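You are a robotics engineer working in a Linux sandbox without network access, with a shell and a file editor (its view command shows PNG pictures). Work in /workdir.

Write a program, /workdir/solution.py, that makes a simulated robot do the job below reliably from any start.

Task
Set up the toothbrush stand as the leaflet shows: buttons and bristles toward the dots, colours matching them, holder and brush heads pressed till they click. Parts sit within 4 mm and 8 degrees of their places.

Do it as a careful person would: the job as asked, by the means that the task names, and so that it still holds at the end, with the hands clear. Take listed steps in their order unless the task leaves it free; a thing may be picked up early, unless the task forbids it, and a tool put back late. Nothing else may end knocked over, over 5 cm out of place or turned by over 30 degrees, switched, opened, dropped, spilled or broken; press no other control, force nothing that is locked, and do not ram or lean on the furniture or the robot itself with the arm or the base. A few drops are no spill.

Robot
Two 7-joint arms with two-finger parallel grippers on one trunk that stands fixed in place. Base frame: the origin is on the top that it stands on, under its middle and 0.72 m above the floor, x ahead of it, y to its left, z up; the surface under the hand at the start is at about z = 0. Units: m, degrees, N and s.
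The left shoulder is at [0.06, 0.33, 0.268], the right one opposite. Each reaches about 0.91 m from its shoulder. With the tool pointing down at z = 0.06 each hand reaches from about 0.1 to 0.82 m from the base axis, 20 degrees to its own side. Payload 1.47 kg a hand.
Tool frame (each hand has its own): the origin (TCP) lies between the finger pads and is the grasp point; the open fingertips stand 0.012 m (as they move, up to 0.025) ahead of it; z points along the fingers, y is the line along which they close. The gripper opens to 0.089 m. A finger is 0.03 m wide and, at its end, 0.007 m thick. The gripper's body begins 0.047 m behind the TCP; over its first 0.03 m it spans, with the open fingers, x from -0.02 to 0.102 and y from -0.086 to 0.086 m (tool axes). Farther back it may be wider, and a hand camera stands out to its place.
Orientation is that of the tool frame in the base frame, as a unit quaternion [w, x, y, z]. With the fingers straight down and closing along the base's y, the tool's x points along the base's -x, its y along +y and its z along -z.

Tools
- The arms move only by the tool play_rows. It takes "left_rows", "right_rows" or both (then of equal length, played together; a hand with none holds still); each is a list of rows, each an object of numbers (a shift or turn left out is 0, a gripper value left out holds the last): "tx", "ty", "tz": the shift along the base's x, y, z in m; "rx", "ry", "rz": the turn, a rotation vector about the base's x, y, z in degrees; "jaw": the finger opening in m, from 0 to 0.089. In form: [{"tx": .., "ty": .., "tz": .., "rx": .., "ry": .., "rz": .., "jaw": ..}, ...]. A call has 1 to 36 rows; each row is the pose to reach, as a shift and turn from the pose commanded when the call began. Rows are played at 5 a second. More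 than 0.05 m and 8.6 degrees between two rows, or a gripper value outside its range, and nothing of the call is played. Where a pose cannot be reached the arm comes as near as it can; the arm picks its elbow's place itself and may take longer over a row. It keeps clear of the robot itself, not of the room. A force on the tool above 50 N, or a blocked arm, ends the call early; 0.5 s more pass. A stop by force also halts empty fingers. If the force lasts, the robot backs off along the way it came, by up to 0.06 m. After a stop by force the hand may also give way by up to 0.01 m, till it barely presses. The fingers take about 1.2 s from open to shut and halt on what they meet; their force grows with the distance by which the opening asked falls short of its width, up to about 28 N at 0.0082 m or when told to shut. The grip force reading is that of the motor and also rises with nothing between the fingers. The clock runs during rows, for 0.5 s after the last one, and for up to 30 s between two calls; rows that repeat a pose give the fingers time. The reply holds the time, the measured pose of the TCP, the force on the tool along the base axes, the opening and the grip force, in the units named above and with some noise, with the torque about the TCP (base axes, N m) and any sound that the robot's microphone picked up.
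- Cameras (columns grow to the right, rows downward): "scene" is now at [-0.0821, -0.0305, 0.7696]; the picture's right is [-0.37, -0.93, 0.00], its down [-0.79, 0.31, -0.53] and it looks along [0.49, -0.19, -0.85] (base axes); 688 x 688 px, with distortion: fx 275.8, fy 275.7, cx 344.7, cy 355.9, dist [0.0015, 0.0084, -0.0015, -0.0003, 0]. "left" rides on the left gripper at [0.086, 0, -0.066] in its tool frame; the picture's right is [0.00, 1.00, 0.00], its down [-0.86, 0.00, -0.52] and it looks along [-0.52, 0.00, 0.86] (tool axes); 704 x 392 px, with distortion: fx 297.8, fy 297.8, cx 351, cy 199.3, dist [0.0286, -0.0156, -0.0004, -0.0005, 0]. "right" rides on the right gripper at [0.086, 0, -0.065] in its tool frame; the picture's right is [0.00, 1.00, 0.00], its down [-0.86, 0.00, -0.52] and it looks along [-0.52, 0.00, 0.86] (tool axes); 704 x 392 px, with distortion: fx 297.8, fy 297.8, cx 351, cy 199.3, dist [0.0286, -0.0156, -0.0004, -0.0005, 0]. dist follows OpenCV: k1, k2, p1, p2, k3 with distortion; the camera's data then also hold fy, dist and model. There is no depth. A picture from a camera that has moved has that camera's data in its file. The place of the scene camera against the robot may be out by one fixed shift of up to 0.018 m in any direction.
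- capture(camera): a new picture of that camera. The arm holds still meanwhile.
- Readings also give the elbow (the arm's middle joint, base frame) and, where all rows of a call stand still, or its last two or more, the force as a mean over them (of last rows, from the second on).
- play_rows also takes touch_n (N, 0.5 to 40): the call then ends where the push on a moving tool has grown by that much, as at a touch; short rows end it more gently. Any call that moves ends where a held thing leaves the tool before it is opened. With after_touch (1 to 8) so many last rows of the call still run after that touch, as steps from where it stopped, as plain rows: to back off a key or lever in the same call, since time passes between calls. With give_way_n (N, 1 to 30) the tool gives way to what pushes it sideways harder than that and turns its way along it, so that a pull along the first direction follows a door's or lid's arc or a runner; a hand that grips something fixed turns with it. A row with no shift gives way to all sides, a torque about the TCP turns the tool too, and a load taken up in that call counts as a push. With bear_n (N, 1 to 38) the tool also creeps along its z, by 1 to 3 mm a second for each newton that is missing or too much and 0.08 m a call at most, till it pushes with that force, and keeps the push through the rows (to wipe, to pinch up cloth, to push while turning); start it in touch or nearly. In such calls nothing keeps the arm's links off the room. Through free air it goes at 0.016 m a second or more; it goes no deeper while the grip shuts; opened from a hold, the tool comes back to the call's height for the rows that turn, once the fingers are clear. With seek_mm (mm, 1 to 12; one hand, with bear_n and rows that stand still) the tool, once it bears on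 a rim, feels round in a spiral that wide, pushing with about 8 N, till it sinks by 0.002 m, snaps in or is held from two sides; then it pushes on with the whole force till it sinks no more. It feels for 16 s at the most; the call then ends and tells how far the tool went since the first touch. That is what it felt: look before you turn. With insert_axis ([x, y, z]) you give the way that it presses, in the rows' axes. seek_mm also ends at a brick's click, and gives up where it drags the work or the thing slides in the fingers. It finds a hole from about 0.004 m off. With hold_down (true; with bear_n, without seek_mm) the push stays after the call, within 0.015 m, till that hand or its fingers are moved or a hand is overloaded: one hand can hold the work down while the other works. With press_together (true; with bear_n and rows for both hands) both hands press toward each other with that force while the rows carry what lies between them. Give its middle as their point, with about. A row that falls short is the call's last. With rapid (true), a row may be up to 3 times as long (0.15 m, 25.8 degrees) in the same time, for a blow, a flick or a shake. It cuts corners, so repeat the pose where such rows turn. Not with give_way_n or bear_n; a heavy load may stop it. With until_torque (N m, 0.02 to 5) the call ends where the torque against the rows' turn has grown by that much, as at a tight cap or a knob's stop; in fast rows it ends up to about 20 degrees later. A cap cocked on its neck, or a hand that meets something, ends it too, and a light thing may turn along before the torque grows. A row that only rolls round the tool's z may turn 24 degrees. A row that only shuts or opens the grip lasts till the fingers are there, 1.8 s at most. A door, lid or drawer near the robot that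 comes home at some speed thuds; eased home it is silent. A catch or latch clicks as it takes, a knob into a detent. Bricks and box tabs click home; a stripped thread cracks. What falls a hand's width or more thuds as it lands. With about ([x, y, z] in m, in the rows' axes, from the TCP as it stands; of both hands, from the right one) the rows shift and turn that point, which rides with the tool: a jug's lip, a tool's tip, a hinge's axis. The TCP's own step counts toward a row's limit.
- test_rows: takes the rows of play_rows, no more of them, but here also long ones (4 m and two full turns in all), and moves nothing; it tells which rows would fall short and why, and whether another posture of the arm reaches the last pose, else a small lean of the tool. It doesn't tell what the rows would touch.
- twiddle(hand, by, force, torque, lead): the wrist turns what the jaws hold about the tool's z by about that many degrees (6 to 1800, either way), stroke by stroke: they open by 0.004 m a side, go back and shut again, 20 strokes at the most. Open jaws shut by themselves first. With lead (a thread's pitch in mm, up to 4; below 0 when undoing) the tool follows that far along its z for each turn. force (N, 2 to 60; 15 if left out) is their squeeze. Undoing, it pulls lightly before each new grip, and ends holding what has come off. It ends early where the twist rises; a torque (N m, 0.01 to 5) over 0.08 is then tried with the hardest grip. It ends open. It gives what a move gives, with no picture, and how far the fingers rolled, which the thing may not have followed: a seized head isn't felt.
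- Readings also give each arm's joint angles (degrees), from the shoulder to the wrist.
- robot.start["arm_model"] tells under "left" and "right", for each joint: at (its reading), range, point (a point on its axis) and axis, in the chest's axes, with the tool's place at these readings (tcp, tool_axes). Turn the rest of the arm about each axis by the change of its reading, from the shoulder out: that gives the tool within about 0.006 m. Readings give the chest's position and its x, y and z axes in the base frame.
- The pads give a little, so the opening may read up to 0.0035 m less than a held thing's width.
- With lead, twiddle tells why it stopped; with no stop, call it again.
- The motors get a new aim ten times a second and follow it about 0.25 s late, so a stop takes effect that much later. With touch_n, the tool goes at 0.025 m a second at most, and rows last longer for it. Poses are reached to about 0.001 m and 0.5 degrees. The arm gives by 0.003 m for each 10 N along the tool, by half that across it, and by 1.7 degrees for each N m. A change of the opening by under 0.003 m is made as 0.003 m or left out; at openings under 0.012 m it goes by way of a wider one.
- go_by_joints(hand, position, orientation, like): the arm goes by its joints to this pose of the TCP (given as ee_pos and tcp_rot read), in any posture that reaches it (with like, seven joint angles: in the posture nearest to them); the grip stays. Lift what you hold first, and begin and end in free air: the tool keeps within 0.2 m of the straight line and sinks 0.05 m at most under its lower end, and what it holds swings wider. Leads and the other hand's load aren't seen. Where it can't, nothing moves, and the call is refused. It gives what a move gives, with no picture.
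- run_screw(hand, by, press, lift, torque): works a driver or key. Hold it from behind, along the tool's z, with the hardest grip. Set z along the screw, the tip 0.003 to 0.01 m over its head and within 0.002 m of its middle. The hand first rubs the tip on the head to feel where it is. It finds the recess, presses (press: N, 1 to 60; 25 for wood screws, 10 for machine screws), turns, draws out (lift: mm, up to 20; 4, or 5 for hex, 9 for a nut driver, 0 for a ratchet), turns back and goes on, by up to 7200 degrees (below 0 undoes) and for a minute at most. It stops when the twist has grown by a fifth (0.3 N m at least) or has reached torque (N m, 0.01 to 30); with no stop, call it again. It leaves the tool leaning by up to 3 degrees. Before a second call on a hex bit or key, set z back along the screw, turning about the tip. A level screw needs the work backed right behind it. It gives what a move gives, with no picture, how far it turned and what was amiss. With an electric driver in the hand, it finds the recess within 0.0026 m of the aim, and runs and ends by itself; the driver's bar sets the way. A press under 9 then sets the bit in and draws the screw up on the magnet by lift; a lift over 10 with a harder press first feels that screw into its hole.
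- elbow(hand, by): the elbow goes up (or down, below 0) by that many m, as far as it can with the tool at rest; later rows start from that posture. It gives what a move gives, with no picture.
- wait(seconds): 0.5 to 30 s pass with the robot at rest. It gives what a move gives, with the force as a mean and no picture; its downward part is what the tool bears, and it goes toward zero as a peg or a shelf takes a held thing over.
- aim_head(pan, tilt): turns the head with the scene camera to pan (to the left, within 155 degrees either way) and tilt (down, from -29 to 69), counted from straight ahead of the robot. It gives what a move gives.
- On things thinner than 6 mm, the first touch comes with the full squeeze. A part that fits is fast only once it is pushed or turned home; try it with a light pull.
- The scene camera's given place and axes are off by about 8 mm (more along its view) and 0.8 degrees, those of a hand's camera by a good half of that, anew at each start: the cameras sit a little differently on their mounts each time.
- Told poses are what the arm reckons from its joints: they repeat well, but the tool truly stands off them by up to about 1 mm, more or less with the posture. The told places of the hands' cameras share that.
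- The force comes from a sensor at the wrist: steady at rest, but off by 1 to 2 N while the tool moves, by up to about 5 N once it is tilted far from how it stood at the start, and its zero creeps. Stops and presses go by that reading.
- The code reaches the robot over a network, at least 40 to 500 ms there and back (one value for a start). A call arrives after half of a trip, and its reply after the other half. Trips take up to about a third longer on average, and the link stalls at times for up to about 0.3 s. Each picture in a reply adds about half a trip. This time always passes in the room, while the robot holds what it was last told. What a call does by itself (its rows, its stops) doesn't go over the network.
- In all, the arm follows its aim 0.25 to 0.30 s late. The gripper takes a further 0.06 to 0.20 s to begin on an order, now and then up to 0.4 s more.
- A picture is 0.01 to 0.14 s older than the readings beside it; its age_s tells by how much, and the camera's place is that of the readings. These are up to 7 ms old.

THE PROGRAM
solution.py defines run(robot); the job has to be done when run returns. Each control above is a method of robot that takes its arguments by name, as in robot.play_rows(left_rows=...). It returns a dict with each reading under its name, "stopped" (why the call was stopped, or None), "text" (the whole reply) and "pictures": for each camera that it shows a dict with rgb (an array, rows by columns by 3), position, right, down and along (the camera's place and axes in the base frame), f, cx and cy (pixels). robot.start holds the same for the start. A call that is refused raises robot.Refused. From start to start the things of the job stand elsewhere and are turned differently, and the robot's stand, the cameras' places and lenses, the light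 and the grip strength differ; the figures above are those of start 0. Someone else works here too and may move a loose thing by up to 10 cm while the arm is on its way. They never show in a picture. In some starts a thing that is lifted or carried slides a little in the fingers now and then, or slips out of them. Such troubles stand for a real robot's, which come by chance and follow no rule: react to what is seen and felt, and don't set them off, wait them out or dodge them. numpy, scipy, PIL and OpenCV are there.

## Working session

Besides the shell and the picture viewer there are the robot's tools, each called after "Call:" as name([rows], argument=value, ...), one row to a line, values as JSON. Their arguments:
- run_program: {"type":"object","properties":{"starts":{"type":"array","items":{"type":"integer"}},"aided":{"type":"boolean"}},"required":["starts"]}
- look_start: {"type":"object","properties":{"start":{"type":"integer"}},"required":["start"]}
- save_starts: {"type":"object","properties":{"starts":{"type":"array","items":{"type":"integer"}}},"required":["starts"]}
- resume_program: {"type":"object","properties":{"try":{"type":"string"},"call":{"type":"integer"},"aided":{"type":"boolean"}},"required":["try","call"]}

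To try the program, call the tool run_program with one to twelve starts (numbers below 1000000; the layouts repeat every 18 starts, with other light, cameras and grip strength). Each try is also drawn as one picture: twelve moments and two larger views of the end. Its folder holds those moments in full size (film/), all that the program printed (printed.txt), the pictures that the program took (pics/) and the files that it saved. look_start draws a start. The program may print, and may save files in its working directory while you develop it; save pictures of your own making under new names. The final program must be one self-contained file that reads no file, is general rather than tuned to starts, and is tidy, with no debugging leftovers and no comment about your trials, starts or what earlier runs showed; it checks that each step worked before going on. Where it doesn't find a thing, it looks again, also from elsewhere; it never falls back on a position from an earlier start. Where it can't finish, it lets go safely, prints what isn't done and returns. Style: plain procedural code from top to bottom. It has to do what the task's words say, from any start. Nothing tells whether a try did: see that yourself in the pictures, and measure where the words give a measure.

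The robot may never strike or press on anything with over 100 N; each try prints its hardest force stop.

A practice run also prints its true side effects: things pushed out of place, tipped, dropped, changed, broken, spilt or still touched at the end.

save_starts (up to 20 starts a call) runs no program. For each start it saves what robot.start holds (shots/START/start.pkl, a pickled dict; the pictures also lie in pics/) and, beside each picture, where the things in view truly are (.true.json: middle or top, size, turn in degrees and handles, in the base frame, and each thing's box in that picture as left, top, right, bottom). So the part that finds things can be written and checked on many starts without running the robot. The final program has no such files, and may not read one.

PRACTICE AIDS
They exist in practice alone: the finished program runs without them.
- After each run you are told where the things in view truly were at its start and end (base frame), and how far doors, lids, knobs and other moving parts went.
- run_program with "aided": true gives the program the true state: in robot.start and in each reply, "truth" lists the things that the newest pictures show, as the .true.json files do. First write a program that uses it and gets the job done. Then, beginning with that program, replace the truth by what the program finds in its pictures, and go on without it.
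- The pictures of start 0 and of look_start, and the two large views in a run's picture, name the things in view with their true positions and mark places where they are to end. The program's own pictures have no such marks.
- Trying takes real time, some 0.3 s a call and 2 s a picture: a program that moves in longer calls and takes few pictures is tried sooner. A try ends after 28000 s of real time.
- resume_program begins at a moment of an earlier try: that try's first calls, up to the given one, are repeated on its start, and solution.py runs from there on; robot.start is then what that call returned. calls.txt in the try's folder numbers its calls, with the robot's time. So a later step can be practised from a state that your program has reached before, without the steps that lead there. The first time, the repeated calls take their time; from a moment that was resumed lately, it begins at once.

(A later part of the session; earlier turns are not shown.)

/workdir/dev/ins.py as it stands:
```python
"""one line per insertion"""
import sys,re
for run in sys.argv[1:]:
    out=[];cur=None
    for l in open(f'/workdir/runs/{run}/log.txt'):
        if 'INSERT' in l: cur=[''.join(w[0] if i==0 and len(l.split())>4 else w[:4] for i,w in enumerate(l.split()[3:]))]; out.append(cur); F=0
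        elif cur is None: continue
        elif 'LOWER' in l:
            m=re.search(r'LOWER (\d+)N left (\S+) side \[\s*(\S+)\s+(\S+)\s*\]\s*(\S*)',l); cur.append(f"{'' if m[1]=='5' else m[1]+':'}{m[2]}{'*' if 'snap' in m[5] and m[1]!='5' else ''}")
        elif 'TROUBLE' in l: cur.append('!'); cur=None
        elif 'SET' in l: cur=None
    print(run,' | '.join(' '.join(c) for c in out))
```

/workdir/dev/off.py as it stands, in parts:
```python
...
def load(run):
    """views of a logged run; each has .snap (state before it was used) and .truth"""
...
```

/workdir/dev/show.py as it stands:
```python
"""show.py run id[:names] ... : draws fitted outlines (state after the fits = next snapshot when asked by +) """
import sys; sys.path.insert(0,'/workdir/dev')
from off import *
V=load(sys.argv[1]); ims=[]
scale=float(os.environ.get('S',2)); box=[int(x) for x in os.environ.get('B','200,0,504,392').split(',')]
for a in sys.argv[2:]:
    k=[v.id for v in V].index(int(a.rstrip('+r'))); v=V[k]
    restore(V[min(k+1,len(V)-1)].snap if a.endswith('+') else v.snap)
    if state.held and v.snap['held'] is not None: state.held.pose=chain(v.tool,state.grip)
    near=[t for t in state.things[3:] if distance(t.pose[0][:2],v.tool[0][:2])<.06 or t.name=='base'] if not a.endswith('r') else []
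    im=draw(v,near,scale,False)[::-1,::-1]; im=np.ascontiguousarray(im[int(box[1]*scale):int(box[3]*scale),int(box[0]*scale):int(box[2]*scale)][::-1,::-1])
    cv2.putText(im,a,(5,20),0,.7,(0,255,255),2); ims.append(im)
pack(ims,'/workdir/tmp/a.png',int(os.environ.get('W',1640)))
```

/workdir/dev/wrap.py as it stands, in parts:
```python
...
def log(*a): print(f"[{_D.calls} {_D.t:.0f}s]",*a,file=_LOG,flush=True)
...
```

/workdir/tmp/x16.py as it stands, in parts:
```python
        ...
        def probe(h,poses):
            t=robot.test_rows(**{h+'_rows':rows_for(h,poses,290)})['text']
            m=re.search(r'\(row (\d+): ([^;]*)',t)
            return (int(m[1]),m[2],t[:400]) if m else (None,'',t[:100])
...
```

```bash
cd /workdir && awk -F'[][ ]' '$2>=278 && $2<=292' runs/017_start7/log.txt | sed 's/  */ /g; s/\[ /[/g' | cut -c1-260
```

```text
[278 418s] PLAN tumbler 266 left w57 cost0.0 pick[37 -67 8 161 0] place[39 -5 9 170 0]
[278 418s] TAKE tumbler [206.2 -13.4 0. ] y3.9 t0.0
[280 424s] l n12 [206.5 -13.3 227.5] F [0.2, 0.1, -0.2] jaw 70.8/0.1 [54 -19 12 136 4 63 -23] 
[281 425s] l n1 JOINTS [206.2 -13.2 227. ] F [0.1, 0.6, 0.0] jaw 70.8/0.0 [65 -18 2 136 1 63 -20] 
[282 427s] l n6 [206.3 -13.4 111.9] F [0.3, 0.3, -0.3] jaw 70.8/0.1 [64 -8 3 146 1 41 -20] 
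[283 427s] look left
[283 427s] fit tumbler s0.81 d[-0. 0. -0.1] r[-0. 0. -0.7] at [206.1 -13.4 0.1] y4.6 t0.0
[283 427s] fit tumbler s0.81 d[-0. 0. -0.1] r[-0. 0. -0.9] at [206.1 -13.4 0.1] y4.8 t0.0
[283 427s] fit tumbler s0.82 d[-0.3 4. -0.1] r[-0. 0. -1.3] at [206.1 -13.4 0.1] y5.2 t0.0
[283 427s] fit tumbler s0.82 d[0.2 -3.9 -0.2] r[0. -0. 4.5] at [206.1 -13.4 0.1] y-0.6 t0.0
[283 427s] fit tumbler s0.81 d[3.9 0.3 -0.1] r[-0. 0. -1.] at [206.1 -13.4 0.1] y4.9 t0.0
[283 427s] fit tumbler s0.81 d[-4. -0.2 -0.1] r[-0. 0. -0.7] at [206.1 -13.4 0.1] y4.5 t0.0
[284 429s] l n3 [206.3 -13.4 111.9] F [0.2, 0.3, -0.3] jaw 70.8/0.0 
[285 431s] l n10 {'touch_n': 5} [206.3 -13.6 75.3] F [0.1, 0.1, -0.1] jaw 70.8/0.0 
[286 433s] l n2 [206.3 -13.7 75.5] F [-0.1, 0.0, -0.3] jaw 55.6/16.8 
[287 436s] l n8 [206.6 -13.8 105.2] F [0.3, 0.0, -0.7] jaw 55.6/17.1 [63 -6 4 147 1 40 -19] 
[288 436s] look left
[288 436s] GRIP tumbler d[0.2 0.1 0.1] r[0.1 -0. -0. ] s0.81
[288 436s] INSERT tumbler
[290 438s] l n12 [319.8 55.1 275.8] F [0.1, -0.1, 0.2] jaw 48.0/0.1 [54 -19 -6 128 -2 71 -14] stopped in row 9 (left hand): the held thing left the tool; the commanded pose is now the measured one {'heard': 'thud'}
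[290 438s] TROUBLE in travel : the left hand was stopped on its way
[290 438s] RECOVER
[291 440s] l n2 [319.6 54.9 275.5] F [-0.1, 0.5, -0.3] jaw 62.0/0.0 
[292 442s] l n9 [319.3 55.3 335.5] F [0.2, 0.0, -0.2] jaw 62.0/0.1 [53 -20 -5 119 -2 81 -14] 
```

```bash
cd /workdir && L=runs/017_start7/log.txt; f(){ awk -F'[][ ]' "\$2>=$1 && \$2<=$2" $L | grep -vE "fit |search|look " | sed 's/  */ /g; s/\[ /[/g' | cut -c1-${3:-220}; }; f 306 308; echo; f 343 344; echo;  f 718 735; echo; f 957 965; echo; f 1096 1109; echo; f 1159 1161
```

```text
[306 463s] review: missing ['tumbler', 'handle']
[306 463s] found; missing []
[306 463s] LOOKED missing []
[306 463s] PLAN [] 0 None
[306 463s] PLAN [] 0 None
[306 463s] RELAY? tumbler [220. -149.1 24.5] y-166.7 t86.5
[307 463s] test (row 9: the arm would meet the other arm; short by 0.032 m and 9.0 degrees; another posture of the arm reaches the last pose)
[307 463s] PLAN tumbler 24 None
[307 463s] PLAN [] 0 None
[308 463s] test (row 9: the arm would meet the other arm; short by 0.005 m and 1.0 degrees; another posture of the arm reaches the last pose)

[343 527s] review: missing []
[343 527s] found; missing []
[343 527s] LOOKED missing []
[343 527s] PLAN [] 0 None
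[343 527s] PLAN [] 0 None
[343 527s] RELAY? tumbler [262.4 -146.9 24.5] y-170.3 t86.5
[343 527s] PLAN tumbler 26 None
[343 527s] PLAN [] 0 None

[718 1178s] review: missing []
[718 1178s] found; missing []
[718 1178s] LOOKED missing []
[718 1178s] PLAN [] 0 None
[718 1178s] PLAN [] 0 None
[718 1178s] RELAY? tumbler [321.3 -144.9 24.5] y165.5 t86.5
[720 1178s] PLAN tumbler 23 left w57 cost4.8 pick[50 -67 4 254 -51] place[47 -66 7 195 36]
[720 1178s] cpu 2
[720 1178s] TAKE tumbler [321.3 -144.9 24.5] y165.5 t86.5
[722 1186s] l n24 [105. -96. 307.5] F [-0.4, -0.6, 0.2] jaw 70.8/0.1 [69 -10 14 114 2 76 35] 
[723 1188s] l n5 [72.2 -80.7 307. ] F [-0.5, -0.6, 0.3] jaw 70.8/0.1 [66 -14 19 118 5 76 70] 
[724 1189s] l n1 JOINTS [72.3 -80.7 307.4] F [-0.6, -0.6, -0.2] jaw 70.8/0.1 [82 -13 6 118 1 76 73] 
[725 1193s] l n15 [259.1 -128.6 97.6] F [0.3, -1.9, -0.6] jaw 70.8/0.1 [73 14 7 133 -84 46 135] 
[727 1194s] l n3 [259. -128.7 97.7] F [0.3, -2.0, -0.3] jaw 70.8/0.1 
[728 1198s] l n14 {'touch_n': 5} [258.9 -128.5 39.9] F [0.5, -2.0, -0.6] jaw 70.8/0.0 
[729 1200s] l n2 [258.8 -128.6 40. ] F [0.5, -2.0, -0.3] jaw 56.0/22.1 
[730 1202s] l n8 [258.9 -128.9 69.8] F [0.5, -1.8, -0.9] jaw 56.0/21.8 [73 18 8 132 -88 47 140] 
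[731 1202s] GRIP tumbler d[0.1 0.2 0.1] r[0. -0. -0.] s0.99
[731 1202s] SETDOWN tumbler [240. -90. 0.] y133.0 t0.0
[731 1202s] TROUBLE in travel : there is no free way for the left hand
[731 1202s] RECOVER
[732 1205s] l n7 [258.8 -128.9 109.9] F [0.7, -1.8, -0.9] jaw 56.0/21.8 [72 12 8 133 -82 47 133] 
[733 1205s] test (row 9: the arm would meet the other arm; short by 0.007 m and 14.0 degrees; another posture of the arm reaches the last pose)
[734 1205s] SETDOWN tumbler [300. -165. 0.] y-4.1 t0.0

[957 1585s] SET handle [-29. -27.9 7.7] y-0.0 t0.1
[957 1585s] PLAN [] 0 None
[957 1585s] PLAN [] 0 None
[957 1585s] RELAY? handle [164.7 162.7 12.1] y-104.3 t90.0 [232.2 123.1 12.1] y-146.5 t90.0
[957 1585s] PLAN [] 0 None
[960 1591s] l n13 [442.2 489.7 419.9] F [-0.3, -0.9, 0.8] jaw 37.6/0.0 [-10 -10 -11 96 -2 94 24] 
[961 1592s] l n1 JOINTS [443. 489.9 420.1] F [-0.5, -1.2, 1.0] jaw 37.6/0.0 [-17 -10 -5 96 -1 94 23] 
[962 1594s] l n6 [410.7 686.6 420.1] F [-0.2, -1.0, 1.0] jaw 37.6/0.1 [-30 8 -18 75 3 97 -2] 
[963 1595s] l n1 JOINTS [411. 686.3 419.9] F [-0.3, -0.9, 0.4] jaw 37.6/0.0 [-44 8 -2 75 0 97 0] 
[964 1596s] l n5 [410.8 686.4 419.8] F [-0.3, -1.1, 0.7] jaw 37.6/0.1 [-44 8 -2 75 0 97 0] 
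[964 1596s] PLAN handle 45 None
[964 1596s] PLAN [] 0 None
[964 1596s] PLAN [] 0 None

[1096 1841s] PLAN handle 44 left w29 cost5.1 pick[55 -68 3 258 -42] place[47 -68 9 158 48]
[1096 1841s] cpu 1
[1096 1841s] TAKE handle [354.2 -189.5 12.1] y-97.7 t90.0
[1098 1849s] l n21 [83.1 31. 226.9] F [-0.7, -1.3, 0.8] jaw 43.2/0.1 [50 -40 30 147 20 70 59] 
[1099 1850s] l n1 JOINTS [83.2 30.8 226.9] F [-0.5, -1.3, 1.2] jaw 43.2/0.2 [78 -34 6 148 4 67 74] 
[1100 1853s] l n11 [263.1 -177. 64.8] F [0.4, -1.8, 0.2] jaw 43.2/0.1 [69 26 11 118 -71 47 127] 
[1102 1854s] l n3 [263.1 -177. 64.8] F [0.3, -2.1, 0.5] jaw 43.2/0.0 
[1103 1857s] l n10 {'touch_n': 5} [263.1 -177.4 30.2] F [0.6, -2.1, 0.5] jaw 43.2/0.0 
[1104 1858s] l n2 [263.1 -177.4 30.3] F [0.4, -2.2, 1.2] jaw 28.8/28.0 
[1105 1861s] l n8 [262.8 -177.4 60. ] F [0.0, -2.2, -0.4] jaw 28.8/28.1 [69 26 11 118 -72 47 128] 
[1106 1861s] GRIP handle d[0.2 0.2 0.1] r[0. 0. -0.] s0.93
[1106 1861s] SETDOWN handle [240. -90. 0.] y171.7 t0.0
[1106 1861s] TROUBLE in travel : there is no free way for the left hand
[1106 1861s] RECOVER
[1107 1865s] l n6 [263. -177.7 99.4] F [0.1, -2.0, -0.2] jaw 28.8/27.6 [68 21 12 119 -67 48 123] 
[1108 1865s] SETDOWN handle [150. -120. 0.] y-108.7 t0.0

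[1159 1941s] SET handle [28.8 -27.8 7.4] y-0.0 t0.3
[1159 1941s] PLAN [] 0 None
[1159 1941s] PLAN [] 0 None
[1159 1941s] RELAY? handle [232.5 123.3 12.1] y-146.5 t90.0
[1159 1941s] PLAN [] 0 None
[1159 1941s] PLAN [] 0 None
[1159 1941s] PLAN [] 0 None
[1159 1941s] PLAN [] 0 None
[1161 1941s] PLAN handle 128 left w29 cost2.1 pick[18 -47 3 173 18] place[30 -65 3 241 18]
[1161 1941s] cpu 3
[1161 1941s] TAKE handle [232.5 123.3 12.1] y-146.5 t90.0
```

```bash
cd /workdir && cat > dev/sum.sh <<'E'
#!/bin/bash
# sum.sh RUN [from] [to] [pattern] [width]: main events
awk -F'[][ ]' "\$2>=${2:-0} && \$2<=${3:-99999}" /workdir/runs/$1/log.txt | grep -E "${4:-PLAN [a-z]|TROUBLE|RECOVER|HEMMED|SETDOWN|LOOKED|INSPECTED|REFUSED|Traceback|Error}" | grep -vE "INSPECTED unseen \[\] missing \[\]" | sed "s/{'stopped in row[^}]*}//; s/stopped in row \([0-9]*\) (\w* hand)/stop\1/; s/  */ /g; s/\[ /[/g; s/{'touch_n': /t{/; s/; the commanded pose is now the measured one//" | cut -c1-${5:-150}
E
chmod +x dev/sum.sh; for s in 0 3 5 8 10; do echo "== $s"; dev/sum.sh 017_start$s 0 9999 "TROUBLE|RECOVER|HEMMED|SETDOWN|LOOKED|INSPECTED|REFUSED|RELAY|thud|left the tool"; done; python dev/ins.py 017_start8 | cut -c1-170
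```

```text
== 0
[96 142s] RELAY? holder [564.7 -472.7 -0. ] y-44.2 t0.0
[96 142s] RELAY? holder [564.7 -472.7 -0. ] y-44.2 t0.0
[96 142s] RELAY? handle [607.4 -433.1 -0. ] y-40.1 t0.0
[109 194s] SETDOWN handle [465. -585. 0.] y-32.2 t0.0
[133 234s] LOOKED missing []
[247 426s] TROUBLE in take : the tumbler is not where it was
[247 426s] RECOVER
[261 450s] LOOKED missing []
[680 1173s] RELAY? blue cover [342.2 105.5 0. ] y113.1 t0.0
[696 1204s] SETDOWN blue cover [270. 150. 0.] y117.0 t0.0
[720 1253s] LOOKED missing []
== 3
[176 348s] TROUBLE in travel : there is no free way for the left hand
[176 348s] RECOVER
[178 352s] SETDOWN timer [285. 135. 0.] y109.1 t0.0
[181 358s] REFUSED go_by_joints it found no way there; nothing moved
[184 363s] REFUSED go_by_joints it found no way there; nothing moved
[217 436s] LOOKED missing []
[468 936s] r n8 [504. -230.7 56.2] F [-0.7, 0.7, 0.2] jaw 9.9/0.1 [8 14 5 132 -2 35 3] stop7: the held thing left the tool 
[469 936s] TROUBLE in see_grip : the blue ring slipped out of the fingers
[469 936s] RECOVER
[484 967s] LOOKED missing []
== 5
[98 132s] HEMMED ['blue cover', 'yellow cover'] 1
[98 132s] RELAY? blue cover [92. -249.8 0. ] y166.1 t0.0
[108 174s] TROUBLE in travel : the right hand was stopped on its way
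[108 174s] RECOVER
[110 178s] TROUBLE in travel : there is no free way for the right hand
[115 185s] TROUBLE in travel : there is no free way for the right hand
[115 185s] TROUBLE in travel : there is no free way for the right hand
[125 199s] LOOKED missing []
[125 199s] RELAY? yellow cover [323.2 -379.3 0. ] y86.7 t0.0
[138 220s] SETDOWN yellow cover [465. -615. 0.] y144.9 t0.0
[161 256s] LOOKED missing []
[203 315s] HEMMED ['blue cover'] 1
[203 315s] RELAY? blue cover [91.9 -249.9 0. ] y166.3 t0.0
[218 338s] SETDOWN blue cover [300. -510. 0.] y-36.9 t0.0
[248 384s] LOOKED missing []
== 8
[96 142s] RELAY? holder [505.2 -446.4 0. ] y-44.3 t0.0
[96 142s] RELAY? holder [505.2 -446.4 0. ] y-44.3 t0.0
[96 142s] RELAY? handle [558.6 -418.7 0. ] y-49.2 t0.0
[108 194s] SETDOWN handle [450. -720. 0.] y-45.0 t0.0
[133 236s] LOOKED missing []
[150 264s] TROUBLE in insert : the holder has slid too far in the fingers to be pressed
[150 264s] RECOVER
[152 267s] SETDOWN holder [270. -555. 0.] y-47.0 t0.0
[176 309s] LOOKED missing []
[701 1227s] RELAY? blue cover [-30.7 -245.9 -0. ] y-6.0 t0.0
[717 1269s] SETDOWN blue cover [270. -555. 0.] y150.9 t0.0
[750 1328s] LOOKED missing []
== 10
[96 129s] RELAY? holder [195.5 153.1 0. ] y53.5 t0.0
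[96 129s] RELAY? holder [195.5 153.1 0. ] y53.5 t0.0
[96 129s] RELAY? handle [273.9 126.3 0. ] y-148.5 t0.0
[108 177s] SETDOWN handle [150. -105. 0.] y-78.3 t0.0
[129 207s] TROUBLE in travel : there is no free way for the left hand
[135 218s] LOOKED missing []
[184 294s] TROUBLE in take : the fingers did not get down to the timer
[184 294s] RECOVER
[186 298s] TROUBLE in travel : there is no free way for the left hand
[195 310s] TROUBLE in travel : there is no free way for the left hand
[199 315s] LOOKED missing []
[207 325s] TROUBLE in take : the fingers did not get down to the timer
[207 325s] RECOVER
[209 329s] TROUBLE in travel : there is no free way for the left hand
[218 341s] TROUBLE in travel : there is no free way for the left hand
[222 346s] LOOKED missing []
[232 359s] TROUBLE in take : the fingers did not get down to the timer
[232 359s] RECOVER
[234 363s] TROUBLE in travel : there is no free way for the left hand
[242 374s] TROUBLE in travel : there is no free way for the left hand
[246 379s] LOOKED missing []
[322 490s] TROUBLE in take : the tumbler is not where it was
[322 490s] RECOVER
[339 516s] LOOKED missing []
[812 1283s] TROUBLE in insert : the blue cover doesn't go into its seat
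[812 1283s] RECOVER
[814 1285s] SETDOWN blue cover [360. 510. 0.] y-149.0 t0.0
[839 1326s] LOOKED missing []
017_start8 hold ! | hold 11.5 22:0.3* | time 0.1 | tube -1.8 | tumb 1.0 | hand 0.0 | hand 0.2 | hand -0.3 | hand -0.8 | bring 0.5 | rring -0.2 | yring 0.5 | pring -0.1 | 
```

```bash
cd /workdir && dev/sum.sh 017_start10 174 185 "." 200 | grep -v "look "; dev/sum.sh 017_start10 199 207 "PLAN|TAKE|touch_n" 200;  dev/sum.sh 017_start10 222 232 "PLAN|TAKE|touch_n" 200; dev/sum.sh 017_start10 246 262 "PLAN|TAKE|touch_n|GRIP" 200; echo; dev/sum.sh 017_start10 745 812 "PLAN|TAKE|LOWER|GRIP|lined" 200;  dev/sum.sh 017_start10 839 880 "PLAN|TAKE|LOWER|GRIP|lined|SET" 200
```

```text
[174 278s] fit base s0.94 d[0.2 -0.3 0. ] r[0. -0. -0.1] at [385.7 277.4 0.3] y-134.4 t0.1
[174 278s] fit holder s0.97 d[0.3 0. 0.3] r[-0. -0. -0.] at [372.8 220. 12. ] y-134.4 t0.1
[174 278s] review: missing []
[174 278s] found; missing []
[176 278s] PLAN timer 198 left w23 cost3.6 pick[11 29 8 188 36] place[32 -24 10 187 36]
[176 278s] TAKE timer [154.4 381.5 0. ] y2.7 t0.0
[178 285s] l n14 [352.7 417.7 287.7] F [-0.4, 0.0, -0.1] jaw 36.5/0.0 [-8 -34 -7 138 -4 77 -20] 
[179 286s] l n1 JOINTS [352.7 417.6 287.5] F [-0.2, 0.0, 0.0] jaw 36.5/0.0 [-14 -34 -2 138 -1 76 -24] 
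[180 288s] l n8 [274.9 509.1 287.1] F [-0.4, 0.0, -0.1] jaw 36.5/0.1 [-34 -40 -5 142 -3 78 11] 
[181 291s] l n9 [156.3 383.9 116.1] F [-0.1, 0.6, 0.1] jaw 36.5/0.0 [-34 -32 -7 166 2 81 8] 
[182 291s] fit timer s0.88 d[-0.8 0.5 0.7] r[0.5 -0. 0.7] at [154. 380.3 -0.1] y1.9 t0.0
[183 292s] l n3 [156. 382.6 115.9] F [0.1, 0.6, -0.1] jaw 36.5/0.1 
[184 294s] l n10 t{5} [156.2 382.8 102.5] F [0.0, 0.7, 0.1] jaw 36.5/0.1 {'left hand out of reach, approached as far as the arm can': "row 4 (row 4: the arm would meet the robot's body; short by 0.005
[184 294s] TROUBLE in take : the fingers did not get down to the timer
[184 294s] RECOVER
[185 295s] l n2 [156.2 382.7 102.5] F [0.0, 0.7, 0.0] jaw 50.5/0.1 
[201 315s] PLAN timer 209 left w23 cost4.4 pick[11 28 8 190 24] place[32 -24 10 187 24]
[201 315s] TAKE timer [154.1 381.1 -0.1] y1.9 t0.0
[207 325s] l n10 t{5} [152.9 379.6 108.4] F [0.0, 0.4, 0.2] jaw 36.9/0.0 {'left hand out of reach, approached as far as the arm can': "row 3 (row 3: the arm would meet the robot's body; short by 0.006
[226 346s] PLAN timer 194 left w23 cost4.8 pick[11 31 8 191 48] place[33 -23 10 195 48]
[226 346s] TAKE timer [154. 381.1 -0.2] y0.8 t0.0
[232 359s] l n10 t{5} [158.4 387.2 98.3] F [0.1, 0.9, 0.0] jaw 36.9/0.0 {'left hand out of reach, approached as far as the arm can': "row 5 (row 5: the arm would meet the robot's body; short by 0.006 
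[252 379s] PLAN timer 202 left w23 cost5.1 pick[12 30 8 186 48] place[33 -23 10 195 48]
[252 379s] TAKE timer [154.3 381.1 0. ] y-0.0 t0.0
[258 392s] l n10 t{5} [159.9 385.9 77.6] F [0.2, 0.7, 0.0] jaw 36.5/0.1 
[261 396s] GRIP timer d[-0. 0.4 -0.2] r[0. -0. -0.] s0.87

[752 1182s] GRIP blue cover d[-0.2 0.1 -0.3] r[-0. 0. 0.] s0.95
[760 1196s] GRIP blue cover d[0.1 -0.1 -6.4] r[-0. -0. 0.] s0.38
[762 1201s] lined d[-0.1 -0.1 -0.1] r[0.2 0.3 0. ]
[764 1206s] LOWER 5N left 5.8 side [-0.1 0.7] snap
[765 1208s] LOWER 9N left 5.8 side [0.5 0.6] snap
[767 1211s] GRIP blue cover d[-0.1 -0. -0.1] r[0. 0. -0.] s0.41
[769 1215s] lined d[1.8 -0.2 -3.3] r[0. 0.4 0.1]
[770 1216s] LOWER 5N left 29.9 side [1.1 0.1] snap
[772 1218s] GRIP blue cover d[0.1 -0. 0.1] r[0. -0. -0.] s0.42
[774 1222s] lined d[1.9 -0.4 -3.5] r[0.1 0.2 0. ]
[775 1223s] LOWER 5N left 30.0 side [1.5 -0.2] snap
[777 1225s] GRIP blue cover d[-0. -0. -0.] r[0. 0. -0.] s0.35
[781 1232s] lined d[-0.3 0.1 0. ] r[0.1 0.2 0. ]
[783 1237s] LOWER 5N left 5.9 side [-0.9 1.3] snap
[784 1239s] LOWER 9N left 5.9 side [-0.2 0.7] snap
[786 1241s] GRIP blue cover d[-0. 0. -0.] r[-0. 0. 0.] s0.39
[790 1248s] lined d[2.2 -0.4 -3.4] r[0.1 0.2 0. ]
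[791 1250s] LOWER 5N left 30.0 side [-0.1 -0.7] snap
[793 1252s] GRIP blue cover d[-0. 0. -0.] r[-0. 0. 0.] s0.39
[795 1255s] lined d[2.4 0.3 -3.3] r[0.2 0.2 0.1]
[796 1257s] LOWER 5N left 30.0 side [1.1 0.6] snap
[798 1258s] GRIP blue cover d[0. 0. 0.] r[-0. -0. 0.] s0.39
[800 1262s] lined d[1.7 -0.3 -3.5] r[0.2 0.1 0.1]
[801 1264s] LOWER 5N left 29.9 side [2.3 -1. ] snap
[803 1265s] GRIP blue cover d[-0. 0. -0.] r[0. 0. -0.] s0.39
[809 1276s] lined d[-0.5 -0.3 0.2] r[0.2 0.2 0. ]
[811 1281s] LOWER 5N left 6.2 side [-0.7 2.5] snap
[812 1283s] LOWER 9N left 6.1 side [-1.3 2.1] snap
[841 1326s] PLAN blue cover 18 left w20 cost0.2 pick[35 31 3 180 0] place[37 5 21 221 0]
[841 1326s] TAKE blue cover [360.5 510.4 0. ] y-148.9 t0.0
[850 1342s] GRIP blue cover d[0.1 0.1 0.3] r[0. -0. -0.] s1.00
[856 1351s] GRIP blue cover d[0. 0. -0.1] r[0. 0. -0.] s0.98
[858 1354s] lined d[-0.1 0.1 0.2] r[0.2 0.2 -0. ]
[859 1360s] LOWER 5N left -0.9 side [0.8 -0.2] snap
[862 1363s] SET blue cover [-88.3 -30.9 175. ] y0.0 t0.3
[864 1363s] PLAN red cover 9 left w16 cost1.7 pick[26 8 3 246 12] place[32 -1 21 142 12]
[864 1363s] TAKE red cover [320.9 370.5 0. ] y-5.9 t0.0
[873 1378s] GRIP red cover d[0. 0.3 -0.2] r[0. -0. 0.] s0.98
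[878 1387s] GRIP red cover d[0. 0. -0.1] r[-0. -0. 0.] s1.00
```

```bash
cd /workdir && dev/sum.sh 017_start5 98 116 "." 230 | grep -v "look "; echo; dev/sum.sh 017_start3 160 192 "." 230 | grep -vE "look |fit "
```

```text
[98 132s] search rack [0. 0. 0.] y0.0 t0.0 cpu0.5 0.76/0.88[209. -76.] 0.45/0.53[246. -117.] 0.41/0.41[158. -20.] 0.37/0.26[-169. 354.]
[98 132s] search holder [0. 0. 0.] y0.0 t0.0 cpu1.8 0.43/0.93[303. -545.]
[98 132s] search tumbler [0. 0. 0.] y0.0 t0.0 cpu1.7 0.33/0.74[794. -421.] 0.26/0.72[794. -421.] 0.24/0.74[794. -421.]
[98 132s] search tube [0. 0. 0.] y0.0 t0.0 cpu4.4 0.40/0.80[691. -375.] 0.17/0.31[688. -376.]
[98 132s] search timer [0. 0. 0.] y0.0 t0.0 cpu1.6 0.58/0.77[439. -206.]
[98 132s] search handle [0. 0. 0.] y0.0 t0.0 cpu3.5 0.54/0.96[546. -378.] 0.51/0.94[581. -520.] 0.51/0.84[434. -451.] 0.49/0.92[478. -421.]
[98 132s] search head [0. 0. 0.] y0.0 t0.0 cpu4.9 0.62/0.56[209. -34.] 0.60/0.53[173. 5.] 0.58/0.45[250. -76.] 0.55/0.48[287. -118.]
[98 132s] search head [0. 0. 8.] y0.0 t0.0 cpu1.5 0.60/0.78[212. -35.] 0.59/0.74[174. 6.] 0.58/0.70[250. -76.] 0.51/0.69[287. -117.]
[98 132s] search blue cover [0. 0. 0.] y0.0 t0.0 cpu1.0 0.64/0.90[92. -250.] 0.58/0.53[361. 92.] 0.22/0.68[94. -249.] 0.21/0.88[92. -250.]
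[98 132s] search blue ring [0. 0. 0.] y0.0 t0.0 cpu0.9 0.66/0.90[360. 92.]
[98 132s] search red cover [0. 0. 0.] y0.0 t0.0 cpu1.1 0.75/0.99[84. -109.] 0.74/0.46[94. 47.] 0.29/0.99[84. -109.]
[98 132s] search red ring [0. 0. 0.] y0.0 t0.0 cpu0.8 0.87/0.96[91. 49.] 0.31/0.87[79. -111.]
[98 132s] search red ring [0. 0. 8.] y0.0 t0.0 cpu0.1 0.78/0.80[94. 49.] 0.22/0.76[94. 49.]
[98 132s] search yellow cover [0. 0. 0.] y0.0 t0.0 cpu0.9 0.76/0.94[323. -379.] 0.52/0.38[290. -19.] 0.12/0.92[323. -379.]
[98 132s] search yellow ring [0. 0. 0.] y0.0 t0.0 cpu1.0 0.64/0.87[290. -22.]
[98 132s] search yellow ring [0. 0. 8.] y0.0 t0.0 cpu0.1 0.58/0.70[289. -22.]
[98 132s] search purple cover [0. 0. 0.] y0.0 t0.0 cpu1.3 0.85/0.79[255. 36.] 0.69/0.42[217. -289.] 0.15/0.79[255. 36.]
[98 132s] search purple ring [0. 0. 0.] y0.0 t0.0 cpu0.9 0.92/0.93[218. -287.]
[98 132s] search purple ring [0. 0. 8.] y0.0 t0.0 cpu0.1 0.10/0.55[262. 36.]
[98 132s] found; missing []
[98 132s] review: missing []
[98 132s] found; missing []
[98 132s] have base [366.5 -282.3 0. ] y137.3 t0.0
[98 132s] have leaflet [559.1 -114.4 0. ] y-48.5 t0.0
[98 132s] have rack [208.8 -76. 0. ] y-47.4 t0.0
[98 132s] have holder [302.6 -545.1 -0. ] y150.9 t0.0
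[98 132s] have tumbler [793.9 -420.9 0. ] y-0.5 t0.0
[98 132s] have tube [691.1 -375.1 0. ] y-90.2 t0.0
[98 132s] have timer [439.5 -206.1 0. ] y-10.3 t0.0
[98 132s] have handle [545.4 -377.9 -0. ] y-61.0 t0.0
[98 132s] have handle [580.9 -520.4 -0. ] y-76.3 t0.0
[98 132s] have handle [478.3 -420.9 -0. ] y-28.2 t0.0
[98 132s] have handle [434.1 -450.9 -0. ] y-40.7 t0.0
[98 132s] have head [212.1 -35.3 8. ] y-47.4 t0.0
[98 132s] have head [174.3 5.9 8. ] y-47.4 t0.0
[98 132s] have head [249.6 -76.3 8. ] y-47.4 t0.0
[98 132s] have head [287.4 -117.3 8. ] y-47.4 t0.0
[98 132s] have blue cover [92. -249.8 0. ] y166.1 t0.0
[98 132s] have blue ring [359.6 92.5 0. ] y-14.5 t0.0
[98 132s] have red cover [83.8 -109.3 0. ] y122.2 t0.0
[98 132s] have red ring [90.7 49.7 0. ] y-9.4 t0.0
[98 132s] have yellow cover [323.1 -379.3 0. ] y86.8 t0.0
[98 132s] have yellow ring [289.6 -21.8 0. ] y-15.8 t0.0
[98 132s] have purple cover [255.4 35.2 0. ] y103.7 t0.0
[98 132s] have purple ring [218.1 -287.4 0. ] y22.2 t0.0
[98 132s] mount [86.5 0.6 -60.9] [90.4 4.5 -63.5]
[98 132s] HEMMED ['blue cover', 'yellow cover'] 1
[98 132s] RELAY? blue cover [92. -249.8 0. ] y166.1 t0.0
[100 132s] test (row 18: the arm would meet the other arm; short by 0.026 m and 8.0 degrees; no clear posture reaches the last pose from here; it does with the tool t
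[102 132s] PLAN blue cover 417 right w16 cost6.8 rough pick[9 69 4 183 36] place[50 79 4 107 36]
[102 132s] cpu 3
[102 132s] TAKE blue cover [92. -249.8 0. ] y166.1 t0.0
[104 167s] r n11 [261.2 -128.6 227. ] F [-0.4, -0.2, 0.1] jaw 30.0/0.0 [19 -41 22 150 15 70 -83] 
[105 169s] r n1 JOINTS [260.9 -128.3 227.6] F [-0.3, -0.1, 0.2] jaw 30.0/0.1 [40 -38 4 150 3 68 -72] 
[106 171s] r n6 [140.4 -62.1 227.1] F [-0.1, -0.1, 0.2] jaw 30.0/0.1 [41 -44 27 150 19 72 -21] 
[107 172s] r n1 JOINTS [140.7 -62.6 227.2] F [-0.4, -0.4, 0.2] jaw 30.0/0.0 [60 -40 11 150 7 69 -10] 
[108 174s] r n9 [93. -245.7 106.2] F [-0.3, 0.2, 0.0] jaw 30.0/0.0 [60 -36 15 170 5 81 -9] {'right hand out of reach, approached as far as the arm can': "row 6 (row 6: the arm would meet the robot's body; short by 0.036 m and 0.0 
[108 174s] TROUBLE in travel : the right hand was stopped on its way
[108 174s] RECOVER
[109 175s] r n2 [93. -245.6 106.3] F [-0.3, 0.2, 0.0] jaw 44.1/0.1 
[110 178s] r n9 [93.2 -245.9 166.2] F [-0.2, 0.2, 0.2] jaw 44.1/0.0 [60 -44 13 164 3 95 -11] 
[110 178s] TROUBLE in travel : there is no free way for the right hand
[112 181s] r n12 [181.3 -77.3 227.1] F [0.2, -0.1, 0.7] jaw 88.8/0.2 [27 -46 31 150 23 73 -6] 
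[113 183s] r n1 JOINTS [181. -77.6 227.5] F [-0.2, -0.2, 0.3] jaw 88.8/0.0 [50 -40 12 150 9 69 8] 
[114 185s] r n7 [151.6 -179.9 227.4] F [0.1, 0.1, 0.5] jaw 88.8/0.0 [52 -89 7 171 6 82 5] 
[115 185s] TROUBLE in travel : there is no free way for the right hand
[115 185s] TROUBLE in travel : there is no free way for the right hand

[161 304s] PLAN timer 441 left w23 cost1.5 pick[48 -109 8 173 0] place[64 -71 10 43 0]
[161 304s] TAKE timer [-94.1 -128.5 0. ] y4.4 t0.0
[163 321s] l n16 [349.9 132.9 449.5] F [0.2, 0.1, 0.6] jaw 37.0/0.0 [24 -20 8 100 3 100 87] 
[164 323s] l n1 JOINTS [350.2 134.2 449.5] F [0.1, 0.1, 0.7] jaw 37.0/0.2 [33 -20 1 100 0 100 89] 
[165 326s] l n12 [182.3 -71.9 449.7] F [0.1, 0.1, 0.8] jaw 37.0/0.0 [53 -7 18 88 2 99 37] 
[166 328s] l n1 JOINTS [182.1 -71.6 450. ] F [0.1, 0.0, 0.6] jaw 37.0/0.1 [64 -7 8 88 1 99 38] 
[167 331s] l n11 [-93.9 -127.7 449.8] F [0.2, 0.0, 0.6] jaw 37.0/0.0 [90 7 22 72 -3 102 -5] 
[168 333s] l n1 JOINTS [-94.1 -129. 450.3] F [0.0, 0.1, 0.4] jaw 37.0/0.0 [103 7 7 71 -1 102 -6] 
[169 338s] l n11 [-94. -128.1 111.6] F [0.2, 0.3, 0.6] jaw 37.0/0.1 [44 31 70 121 -36 54 19] 
[171 340s] l n3 [-92.4 -126.7 111.6] F [0.3, 0.0, 0.7] jaw 37.0/0.1 
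[172 343s] l n9 t{5} [-92.5 -126.5 76.8] F [0.2, 0.0, 0.7] jaw 37.0/0.1 
[173 345s] l n2 [-92.5 -126.5 76.8] F [0.2, -0.1, 0.8] jaw 22.8/27.4 
[174 348s] l n8 [-92.3 -126.3 107. ] F [0.1, -0.1, 0.4] jaw 22.8/28.2 [43 31 70 122 -38 53 21] 
[175 348s] GRIP timer d[-0.1 -0. 0.3] r[-0. -0.1 -0. ] s0.77
[175 348s] INSERT timer
[176 348s] test (row 6: the arm would meet the other arm; short by 0.033 m and 8.0 degrees; another posture of the arm reaches the last pose)
[176 348s] TROUBLE in travel : there is no free way for the left hand
[176 348s] RECOVER
[177 352s] l n7 [-92.6 -126.2 146.8] F [0.1, -0.3, 0.3] jaw 22.8/27.5 [38 29 77 120 -34 58 18] 
[178 352s] SETDOWN timer [285. 135. 0.] y109.1 t0.0
[180 358s] l n15 [189.3 -23. 356.4] F [0.1, 0.0, 0.3] jaw 22.8/27.0 [-34 41 129 113 -31 94 45] 
[181 358s] REFUSED go_by_joints it found no way there; nothing moved
[182 361s] l n1 {'hand': 'left', 'by': 0.2} [189. -23.6 357.2] F [0.0, 0.1, 0.5] jaw 22.8/27.8 [-72 23 150 115 -12 86 26] {'left hand out of reach, approached as far as the arm can': 'row 1'}
[183 363s] l n7 [284.3 134.5 357. ] F [0.2, 0.0, 0.3] jaw 22.8/28.2 [-93 42 151 126 -19 92 53] 
[184 363s] REFUSED go_by_joints it found no way there; nothing moved
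[185 365s] l n1 {'hand': 'left', 'by': 0.2} [284.6 134.9 357.3] F [0.0, -0.1, 0.4] jaw 22.8/27.9 [-112 37 162 126 -11 89 43] {'left hand out of reach, approached as far as the arm can': 'row 1'}
[186 368s] l n9 [284.9 135.1 112.2] F [0.4, 0.2, 0.5] jaw 22.8/27.5 [-109 27 148 160 -20 45 45] 
[187 368s] GRIP timer d[-0.1 0.1 0.2] r[0. 0.1 -0. ] s0.86
[188 371s] l n6 t{4} [284.9 135.2 92. ] F [0.2, -0.2, 0.7] jaw 22.8/28.0 
[189 375s] l n29 t{3} [285.5 134.7 76.8] F [0.4, -0.1, 1.1] jaw 22.8/27.9 stop13: touch; 
[190 377s] l n18 t{3} [285.5 134.7 76.8] F [0.0, -0.3, 1.2] jaw 22.8/27.5 stop2: touch; 
[190 377s] LOWER 3N left 19.5 side [0.4 -0.3] snap
[191 378s] l n2 [285.5 134.7 76.7] F [0.1, -0.3, 0.9] jaw 36.3/0.0 
[192 381s] l n6 [284.9 135.3 111.9] F [0.1, -0.1, 0.7] jaw 36.3/0.0 [-107 27 146 160 -21 45 46] 
```

```bash
cd /workdir && awk -F'[][ ]' '$2>=180 && $2<=262' runs/017_start10/log.txt | grep -E "PLAN|out of reach|test| l n(9|10|8|11|12|7) .* jaw 3[67]" | sed 's/  */ /g; s/\[ /[/g; s/F \[[^]]*\]//' | cut -c1-420; grep -h "^\[108 " runs/017_start5/log.txt | head -1 | cut -c100-600; grep -n "^18[1-4] \|^176 " runs/017_start10/calls.txt | cut -c1-300
```

```text
[180 288s] l n8 [274.9 509.1 287.1]  jaw 36.5/0.1 [-34 -40 -5 142 -3 78 11] 
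[181 291s] l n9 [156.3 383.9 116.1]  jaw 36.5/0.0 [-34 -32 -7 166 2 81 8] 
[184 294s] l n10 {'touch_n': 5} [156.2 382.8 102.5]  jaw 36.5/0.1 {'left hand out of reach, approached as far as the arm can': "row 4 (row 4: the arm would meet the robot's body; short by 0.005 m and 0.0 degrees)"}
[201 315s] PLAN timer 209 left w23 cost4.4 pick[11 28 8 190 24] place[32 -24 10 187 24]
[203 320s] l n11 [282.4 499.6 227.8]  jaw 36.9/0.1 [-43 -39 4 151 3 68 7] 
[204 323s] l n8 [152.7 379.5 115.7]  jaw 36.9/0.0 [-39 -51 3 174 6 81 7] 
[207 325s] l n10 {'touch_n': 5} [152.9 379.6 108.4]  jaw 36.9/0.0 {'left hand out of reach, approached as far as the arm can': "row 3 (row 3: the arm would meet the robot's body; short by 0.006 m and 0.0 degrees)"}
[223 346s] test (row 12: the arm would meet the robot's body; short by 0.01 m and 2.0 degrees; no clear posture reaches the last pose from here; it does with the tool
[224 346s] test (row 12: the arm would meet the robot's body; short by 0.006 m and 1.0 degrees; no clear posture reaches the last pose from here; it does with the too
[226 346s] PLAN timer 194 left w23 cost4.8 pick[11 31 8 191 48] place[33 -23 10 195 48]
[229 356s] l n10 [158.1 387.9 114.8]  jaw 36.9/0.0 [-43 -16 -7 159 8 84 8] 
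[232 359s] l n10 {'touch_n': 5} [158.4 387.2 98.3]  jaw 36.9/0.0 {'left hand out of reach, approached as far as the arm can': "row 5 (row 5: the arm would meet the robot's body; short by 0.006 m and 0.0 degrees)"}
[247 379s] test (row 12: the arm would meet the robot's body; short by 0.009 m and 2.0 degrees; no clear posture reaches the last pose from here; it does with the too
[248 379s] test (row 6: the arm would meet the robot's body; short by 0.009 m and 2.0 degrees; no clear posture reaches the last pose from here; it does with the tool
[249 379s] test (row 12: the arm would meet the robot's body; short by 0.004 m and 1.0 degrees; no clear posture reaches the last pose from here; it does with the too
[250 379s] test (row 8: the arm would meet the robot's body; short by 0.018 m and 4.0 degrees; no clear posture reaches the last pose from here)
[252 379s] PLAN timer 202 left w23 cost5.1 pick[12 30 8 186 48] place[33 -23 10 195 48]
[254 385s] l n10 [291.1 518.6 227.2]  jaw 36.5/0.1 [-39 -35 0 148 0 66 6] 
[255 388s] l n10 [159.7 386.6 115.4]  jaw 36.5/0.0 [-37 -15 -2 158 4 85 4] 
[258 392s] l n10 {'touch_n': 5} [159.9 385.9 77.6]  jaw 36.5/0.1 
 -9]  {'right hand out of reach, approached as far as the arm can': "row 6 (row 6: the arm would meet the robot's body; short by 0.036 m and 0.0 degrees)"}
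176:176 280.7 s test_rows
181:181 290.9 s play_rows
182:182 291.0 s capture
183:183 292.4 s play_rows
184:184 293.8 s play_rows
```

```bash
cd /workdir && dev/sum.sh 017_start5 203 218 "." 250 | grep -vE "look |fit "; echo; dev/sum.sh 017_start7 97 111 "." 200 | grep -vE "look |fit |search|have|found|review"; python - <<'E'
import pickle
p=pickle.load(open('/workdir/runs/016_start19/probe.pkl','rb'))
print(type(p), len(p)); 
it=list(p.items()) if isinstance(p,dict) else p
print(it[:3])
E
ls tmp/*.py | tail -30; grep -n "jaw" tmp/x16*.py tmp/e16*.py 2>/dev/null | head
```

```text
[203 315s] review: missing []
[203 315s] found; missing []
[203 315s] HEMMED ['blue cover'] 1
[203 315s] RELAY? blue cover [91.9 -249.9 0. ] y166.3 t0.0
[204 315s] test (row 11: the arm would meet the robot's body; short by 0.023 m and 0.0 degrees; no clear posture reaches the last pose from here; it does with the too
[206 315s] PLAN blue cover 430 right w16 cost8.2 rough pick[10 70 3 183 24] place[30 -40 3 112 24]
[206 315s] cpu 3
[206 315s] TAKE blue cover [91.9 -249.9 0. ] y166.3 t0.0
[208 324s] r n10 [247.7 -103.5 286.9] F [0.2, -0.3, 0.0] jaw 30.3/0.0 [26 -39 18 139 12 79 -39] 
[209 325s] r n1 JOINTS [248. -103.8 287.2] F [-0.4, -0.3, 0.0] jaw 30.3/0.1 [41 -37 7 139 4 77 -32] 
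[210 326s] r n4 [141.7 -62.3 287.3] F [-0.2, -0.1, 0.4] jaw 30.3/0.1 [47 -43 19 141 13 80 -18] 
[211 328s] r n1 JOINTS [142.1 -62.6 287.3] F [0.0, -0.2, 0.3] jaw 30.3/0.1 [68 -40 4 141 3 79 -6] 
[212 330s] r n10 [95.6 -234.3 66.5] F [-0.3, -0.1, 0.5] jaw 30.0/0.1 [68 -42 6 179 3 67 -6] 
[214 332s] r n3 [95.6 -234.1 66.6] F [-0.3, -0.2, 0.1] jaw 30.0/0.1 
[215 334s] r n9 t{5} [95.4 -234.4 32.6] F [-0.3, 0.2, 0.0] jaw 30.0/0.0 
[216 336s] r n2 [95.4 -234.5 32.6] F [-0.2, 0.0, 0.1] jaw 16.8/26.0 
[217 338s] r n8 [95.2 -234.7 62.6] F [-0.5, 0.0, -0.2] jaw 16.8/26.5 [68 -41 7 180 3 66 -6] 
[218 338s] GRIP blue cover d[-0.2 0.1 -0.2] r[0. -0. -0.] s0.74
[218 338s] SETDOWN blue cover [300. -510. 0.] y-36.9 t0.0

[97 127s] mount [88.3 2. -68.5] [90.8 4.3 -74.6]
[97 127s] HEMMED ['tube'] 0
[97 127s] RELAY? tube [94.3 231.6 0. ] y6.4 t0.0
[99 127s] PLAN tube 301 left w41 cost6.9 rough pick[11 -71 8 175 36] place[50 46 8 107 36]
[99 127s] cpu 2
[99 127s] TAKE tube [94.3 231.6 0. ] y6.4 t0.0
[101 161s] l n11 [234.1 101.9 226.6] F [-0.1, -0.1, -0.2] jaw 54.8/0.0 [21 -42 27 149 18 71 -80] 
[102 162s] l n1 JOINTS [234.3 102.2 227.6] F [-0.2, 0.2, -0.2] jaw 54.8/0.1 [39 -38 11 149 8 68 -70] 
[103 164s] l n5 [116.1 55.8 227.4] F [0.0, 0.1, -0.6] jaw 54.8/0.0 [42 -45 30 150 22 73 -26] 
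[104 165s] l n1 JOINTS [116.4 55.8 227.8] F [-0.5, -0.2, -0.1] jaw 54.8/0.1 [62 -40 14 150 10 69 -15] 
[105 167s] l n9 [94.5 229.5 153.9] F [0.2, 0.5, 0.1] jaw 54.8/0.0 [61 -39 17 163 4 91 -14] 
[107 169s] l n3 [94.9 228.6 153. ] F [-0.1, 0.3, 0.4] jaw 54.8/0.0 
[108 173s] l n17 t{5} [94.7 229. 78.5] F [0.3, 0.4, 0.1] jaw 54.8/0.0 
[109 174s] l n2 [94.7 229. 78.3] F [0.2, 0.4, 0.3] jaw 38.8/26.8 
[110 177s] l n8 [94.4 228.7 108.1] F [0.1, 0.2, -0.5] jaw 38.8/26.9 [60 -32 20 167 4 80 -12] 
[111 177s] GRIP tube d[-0.2 0.1 -0.6] r[-0. -0.1 -0. ] s0.71
[111 177s] SETDOWN tube [405. 690. 0.] y46.2 t0.0
<class 'list'> 445
[('own', 180, -48, 0.03, np.float64(0.26), "the arm would meet the robot's body", "left hand would fall short: row 4, 5, 6, 7, 8, 9, 10, 11, 12, 13, 14, 15, 16, 17, 18, 19, 20, 21, 22, 23, 24, 25, 26, 27, 28, 29, 30, 31, 32, 33 (row 4: the arm would meet the robot's body; short by 0.034 m and 0.0 degrees; no clear posture reaches the last pose from here)"), ('own', 180, -48, 0.1, np.float64(0.26), "the arm would meet the robot's body", "left hand would fall short: row 4, 5, 6, 7, 8, 9, 10, 11, 12, 13, 14, 15, 16, 17, 18, 19, 20, 21, 22, 23, 24, 25, 26, 27, 28, 29, 30, 31, 32, 33 (row 4: the arm would meet the robot's body; short by 0.046 m and 0.0 degrees; no clear posture reaches the last pose from here)"), ('own', 180, -48, 0.17, np.float64(0.26), "the arm would meet the robot's body", "left hand would fall short: row 4, 5, 6, 7, 8, 9, 10, 11, 12, 13, 14, 15, 16, 17, 18, 19, 20, 21, 22, 23, 24, 25, 26, 27, 28, 29, 30, 31, 32, 33 (row 4: the arm would meet the robot's body; short by 0.004 m and 0.0 degrees; no clear posture reaches the last pose from here)")]
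tmp/bench.py
tmp/c9.py
tmp/c_vision_old.py
tmp/det.py
tmp/fs.py
tmp/t.py
tmp/t1.py
tmp/t10.py
tmp/t11.py
tmp/t12.py
tmp/t13.py
tmp/t14.py
tmp/t15.py
tmp/t16.py
tmp/t17.py
tmp/t18.py
tmp/t19.py
tmp/t2.py
tmp/t20.py
tmp/t21.py
tmp/t3.py
tmp/t4.py
tmp/t5.py
tmp/t6.py
tmp/t7.py
tmp/t8.py
tmp/t9.py
tmp/x16.py
```

```bash
cd /workdir && S=3 B=270,60,440,260 python dev/show.py 017_start10 752+ 760r 760 760+ 856r 856+ && dev/sum.sh 017_start10 738 760 "PLAN|TAKE|fit|GRIP" 200
```

```text
[739 1159s] fit base s0.70 d[-0.6 0. -0.2] r[0. -0. -0.] at [386.4 278. -0.1] y-134.4 t0.4
[739 1159s] fit holder s0.77 d[0. 0.1 -0.1] r[-0. 0. -0.] at [373.1 220.2 11.6] y-134.4 t0.4
[739 1159s] fit timer s1.00 d[-0.1 -0. -0. ] r[-0. 0. -0.] at [353.8 200.7 19.6] y-44.5 t0.4
[739 1159s] fit tube s0.70 d[-0. -0.1 -0. ] r[-0. 0. -0.] at [388.4 236.2 25.4] y45.6 t0.5
[739 1159s] fit tumbler s0.95 d[0.1 0.1 0.2] r[0. -0. 0.] at [463.6 312.2 15.7] y-44.3 t0.3
[739 1159s] fit handle s0.79 d[0.1 0. 0.1] r[-0. -0. -0.] at [427.3 360. 8. ] y-134.4 t0.3
[739 1159s] fit handle s0.72 d[0. 0.1 -0. ] r[-0. 0. -0.] at [346.6 276.8 7.2] y-134.4 t0.4
[739 1159s] fit handle s0.72 d[-0. -0.1 -0. ] r[-0. -0. -0.] at [305.6 235.2 6.6] y-134.4 t0.5
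[739 1159s] fit blue ring s0.47 d[-0. -0. -0.] r[-0. 0. -0.] at [427.1 359.7 123.2] y0.6 t0.3
[739 1159s] fit red ring s0.67 d[-0.1 -0.1 -0.1] r[-0. 0. -0.] at [386.4 318. 122.4] y0.3 t0.3
[739 1159s] fit yellow ring s0.51 d[-0. 0. -0.] r[0. 0. 0.] at [346. 276.5 122.6] y-14.6 t0.4
[739 1159s] fit purple ring s0.58 d[-0.1 -0. -0.1] r[0. 0. 0.] at [304.6 235.2 122.1] y-29.3 t0.5
[739 1159s] fit head s0.52 d[0.3 0.2 0.2] r[0. -0. 0.] at [426.8 359.4 131.7] y-134.4 t0.8
[739 1159s] fit head s0.64 d[0.2 0.2 0.2] r[0. -0. 0.] at [386.3 318.2 131.6] y-134.4 t0.7
[739 1159s] fit head s0.62 d[0.2 0.1 0.4] r[0. -0. 0.] at [345.8 276.7 131.5] y-134.4 t0.7
[739 1159s] fit head s0.78 d[-0.1 0.2 0. ] r[0. 0. 0.] at [305.2 235.5 131. ] y-134.4 t0.6
[741 1159s] PLAN blue cover 4 left w16 cost4.7 pick[46 -11 4 311 -24] place[37 5 21 116 -24]
[741 1159s] TAKE blue cover [508.6 238.1 0. ] y19.4 t0.0
[747 1175s] fit blue cover s0.92 d[0.1 -0.1 -0. ] r[-0.9 -0. 1.9] at [508.5 238.2 0.1] y17.3 t0.0
[752 1182s] GRIP blue cover d[-0.2 0.1 -0.3] r[-0. 0. 0.] s0.95
[760 1196s] GRIP blue cover d[0.1 -0.1 -6.4] r[-0. -0. 0.] s0.38
[760 1196s] fit base s0.72 d[0.1 0.5 -0.1] r[0.1 0. -0. ] at [386.1 277.7 0.2] y-134.4 t0.1
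[760 1196s] fit base s0.72 d[0.1 0.5 -0.1] r[0.1 0. -0. ] at [386.1 277.7 0.2] y-134.4 t0.1
[760 1196s] fit handle s0.48 d[0. 0.1 0. ] r[-0. 0.1 -0. ] at [426.9 359.5 7.8] y-134.4 t0.1
```

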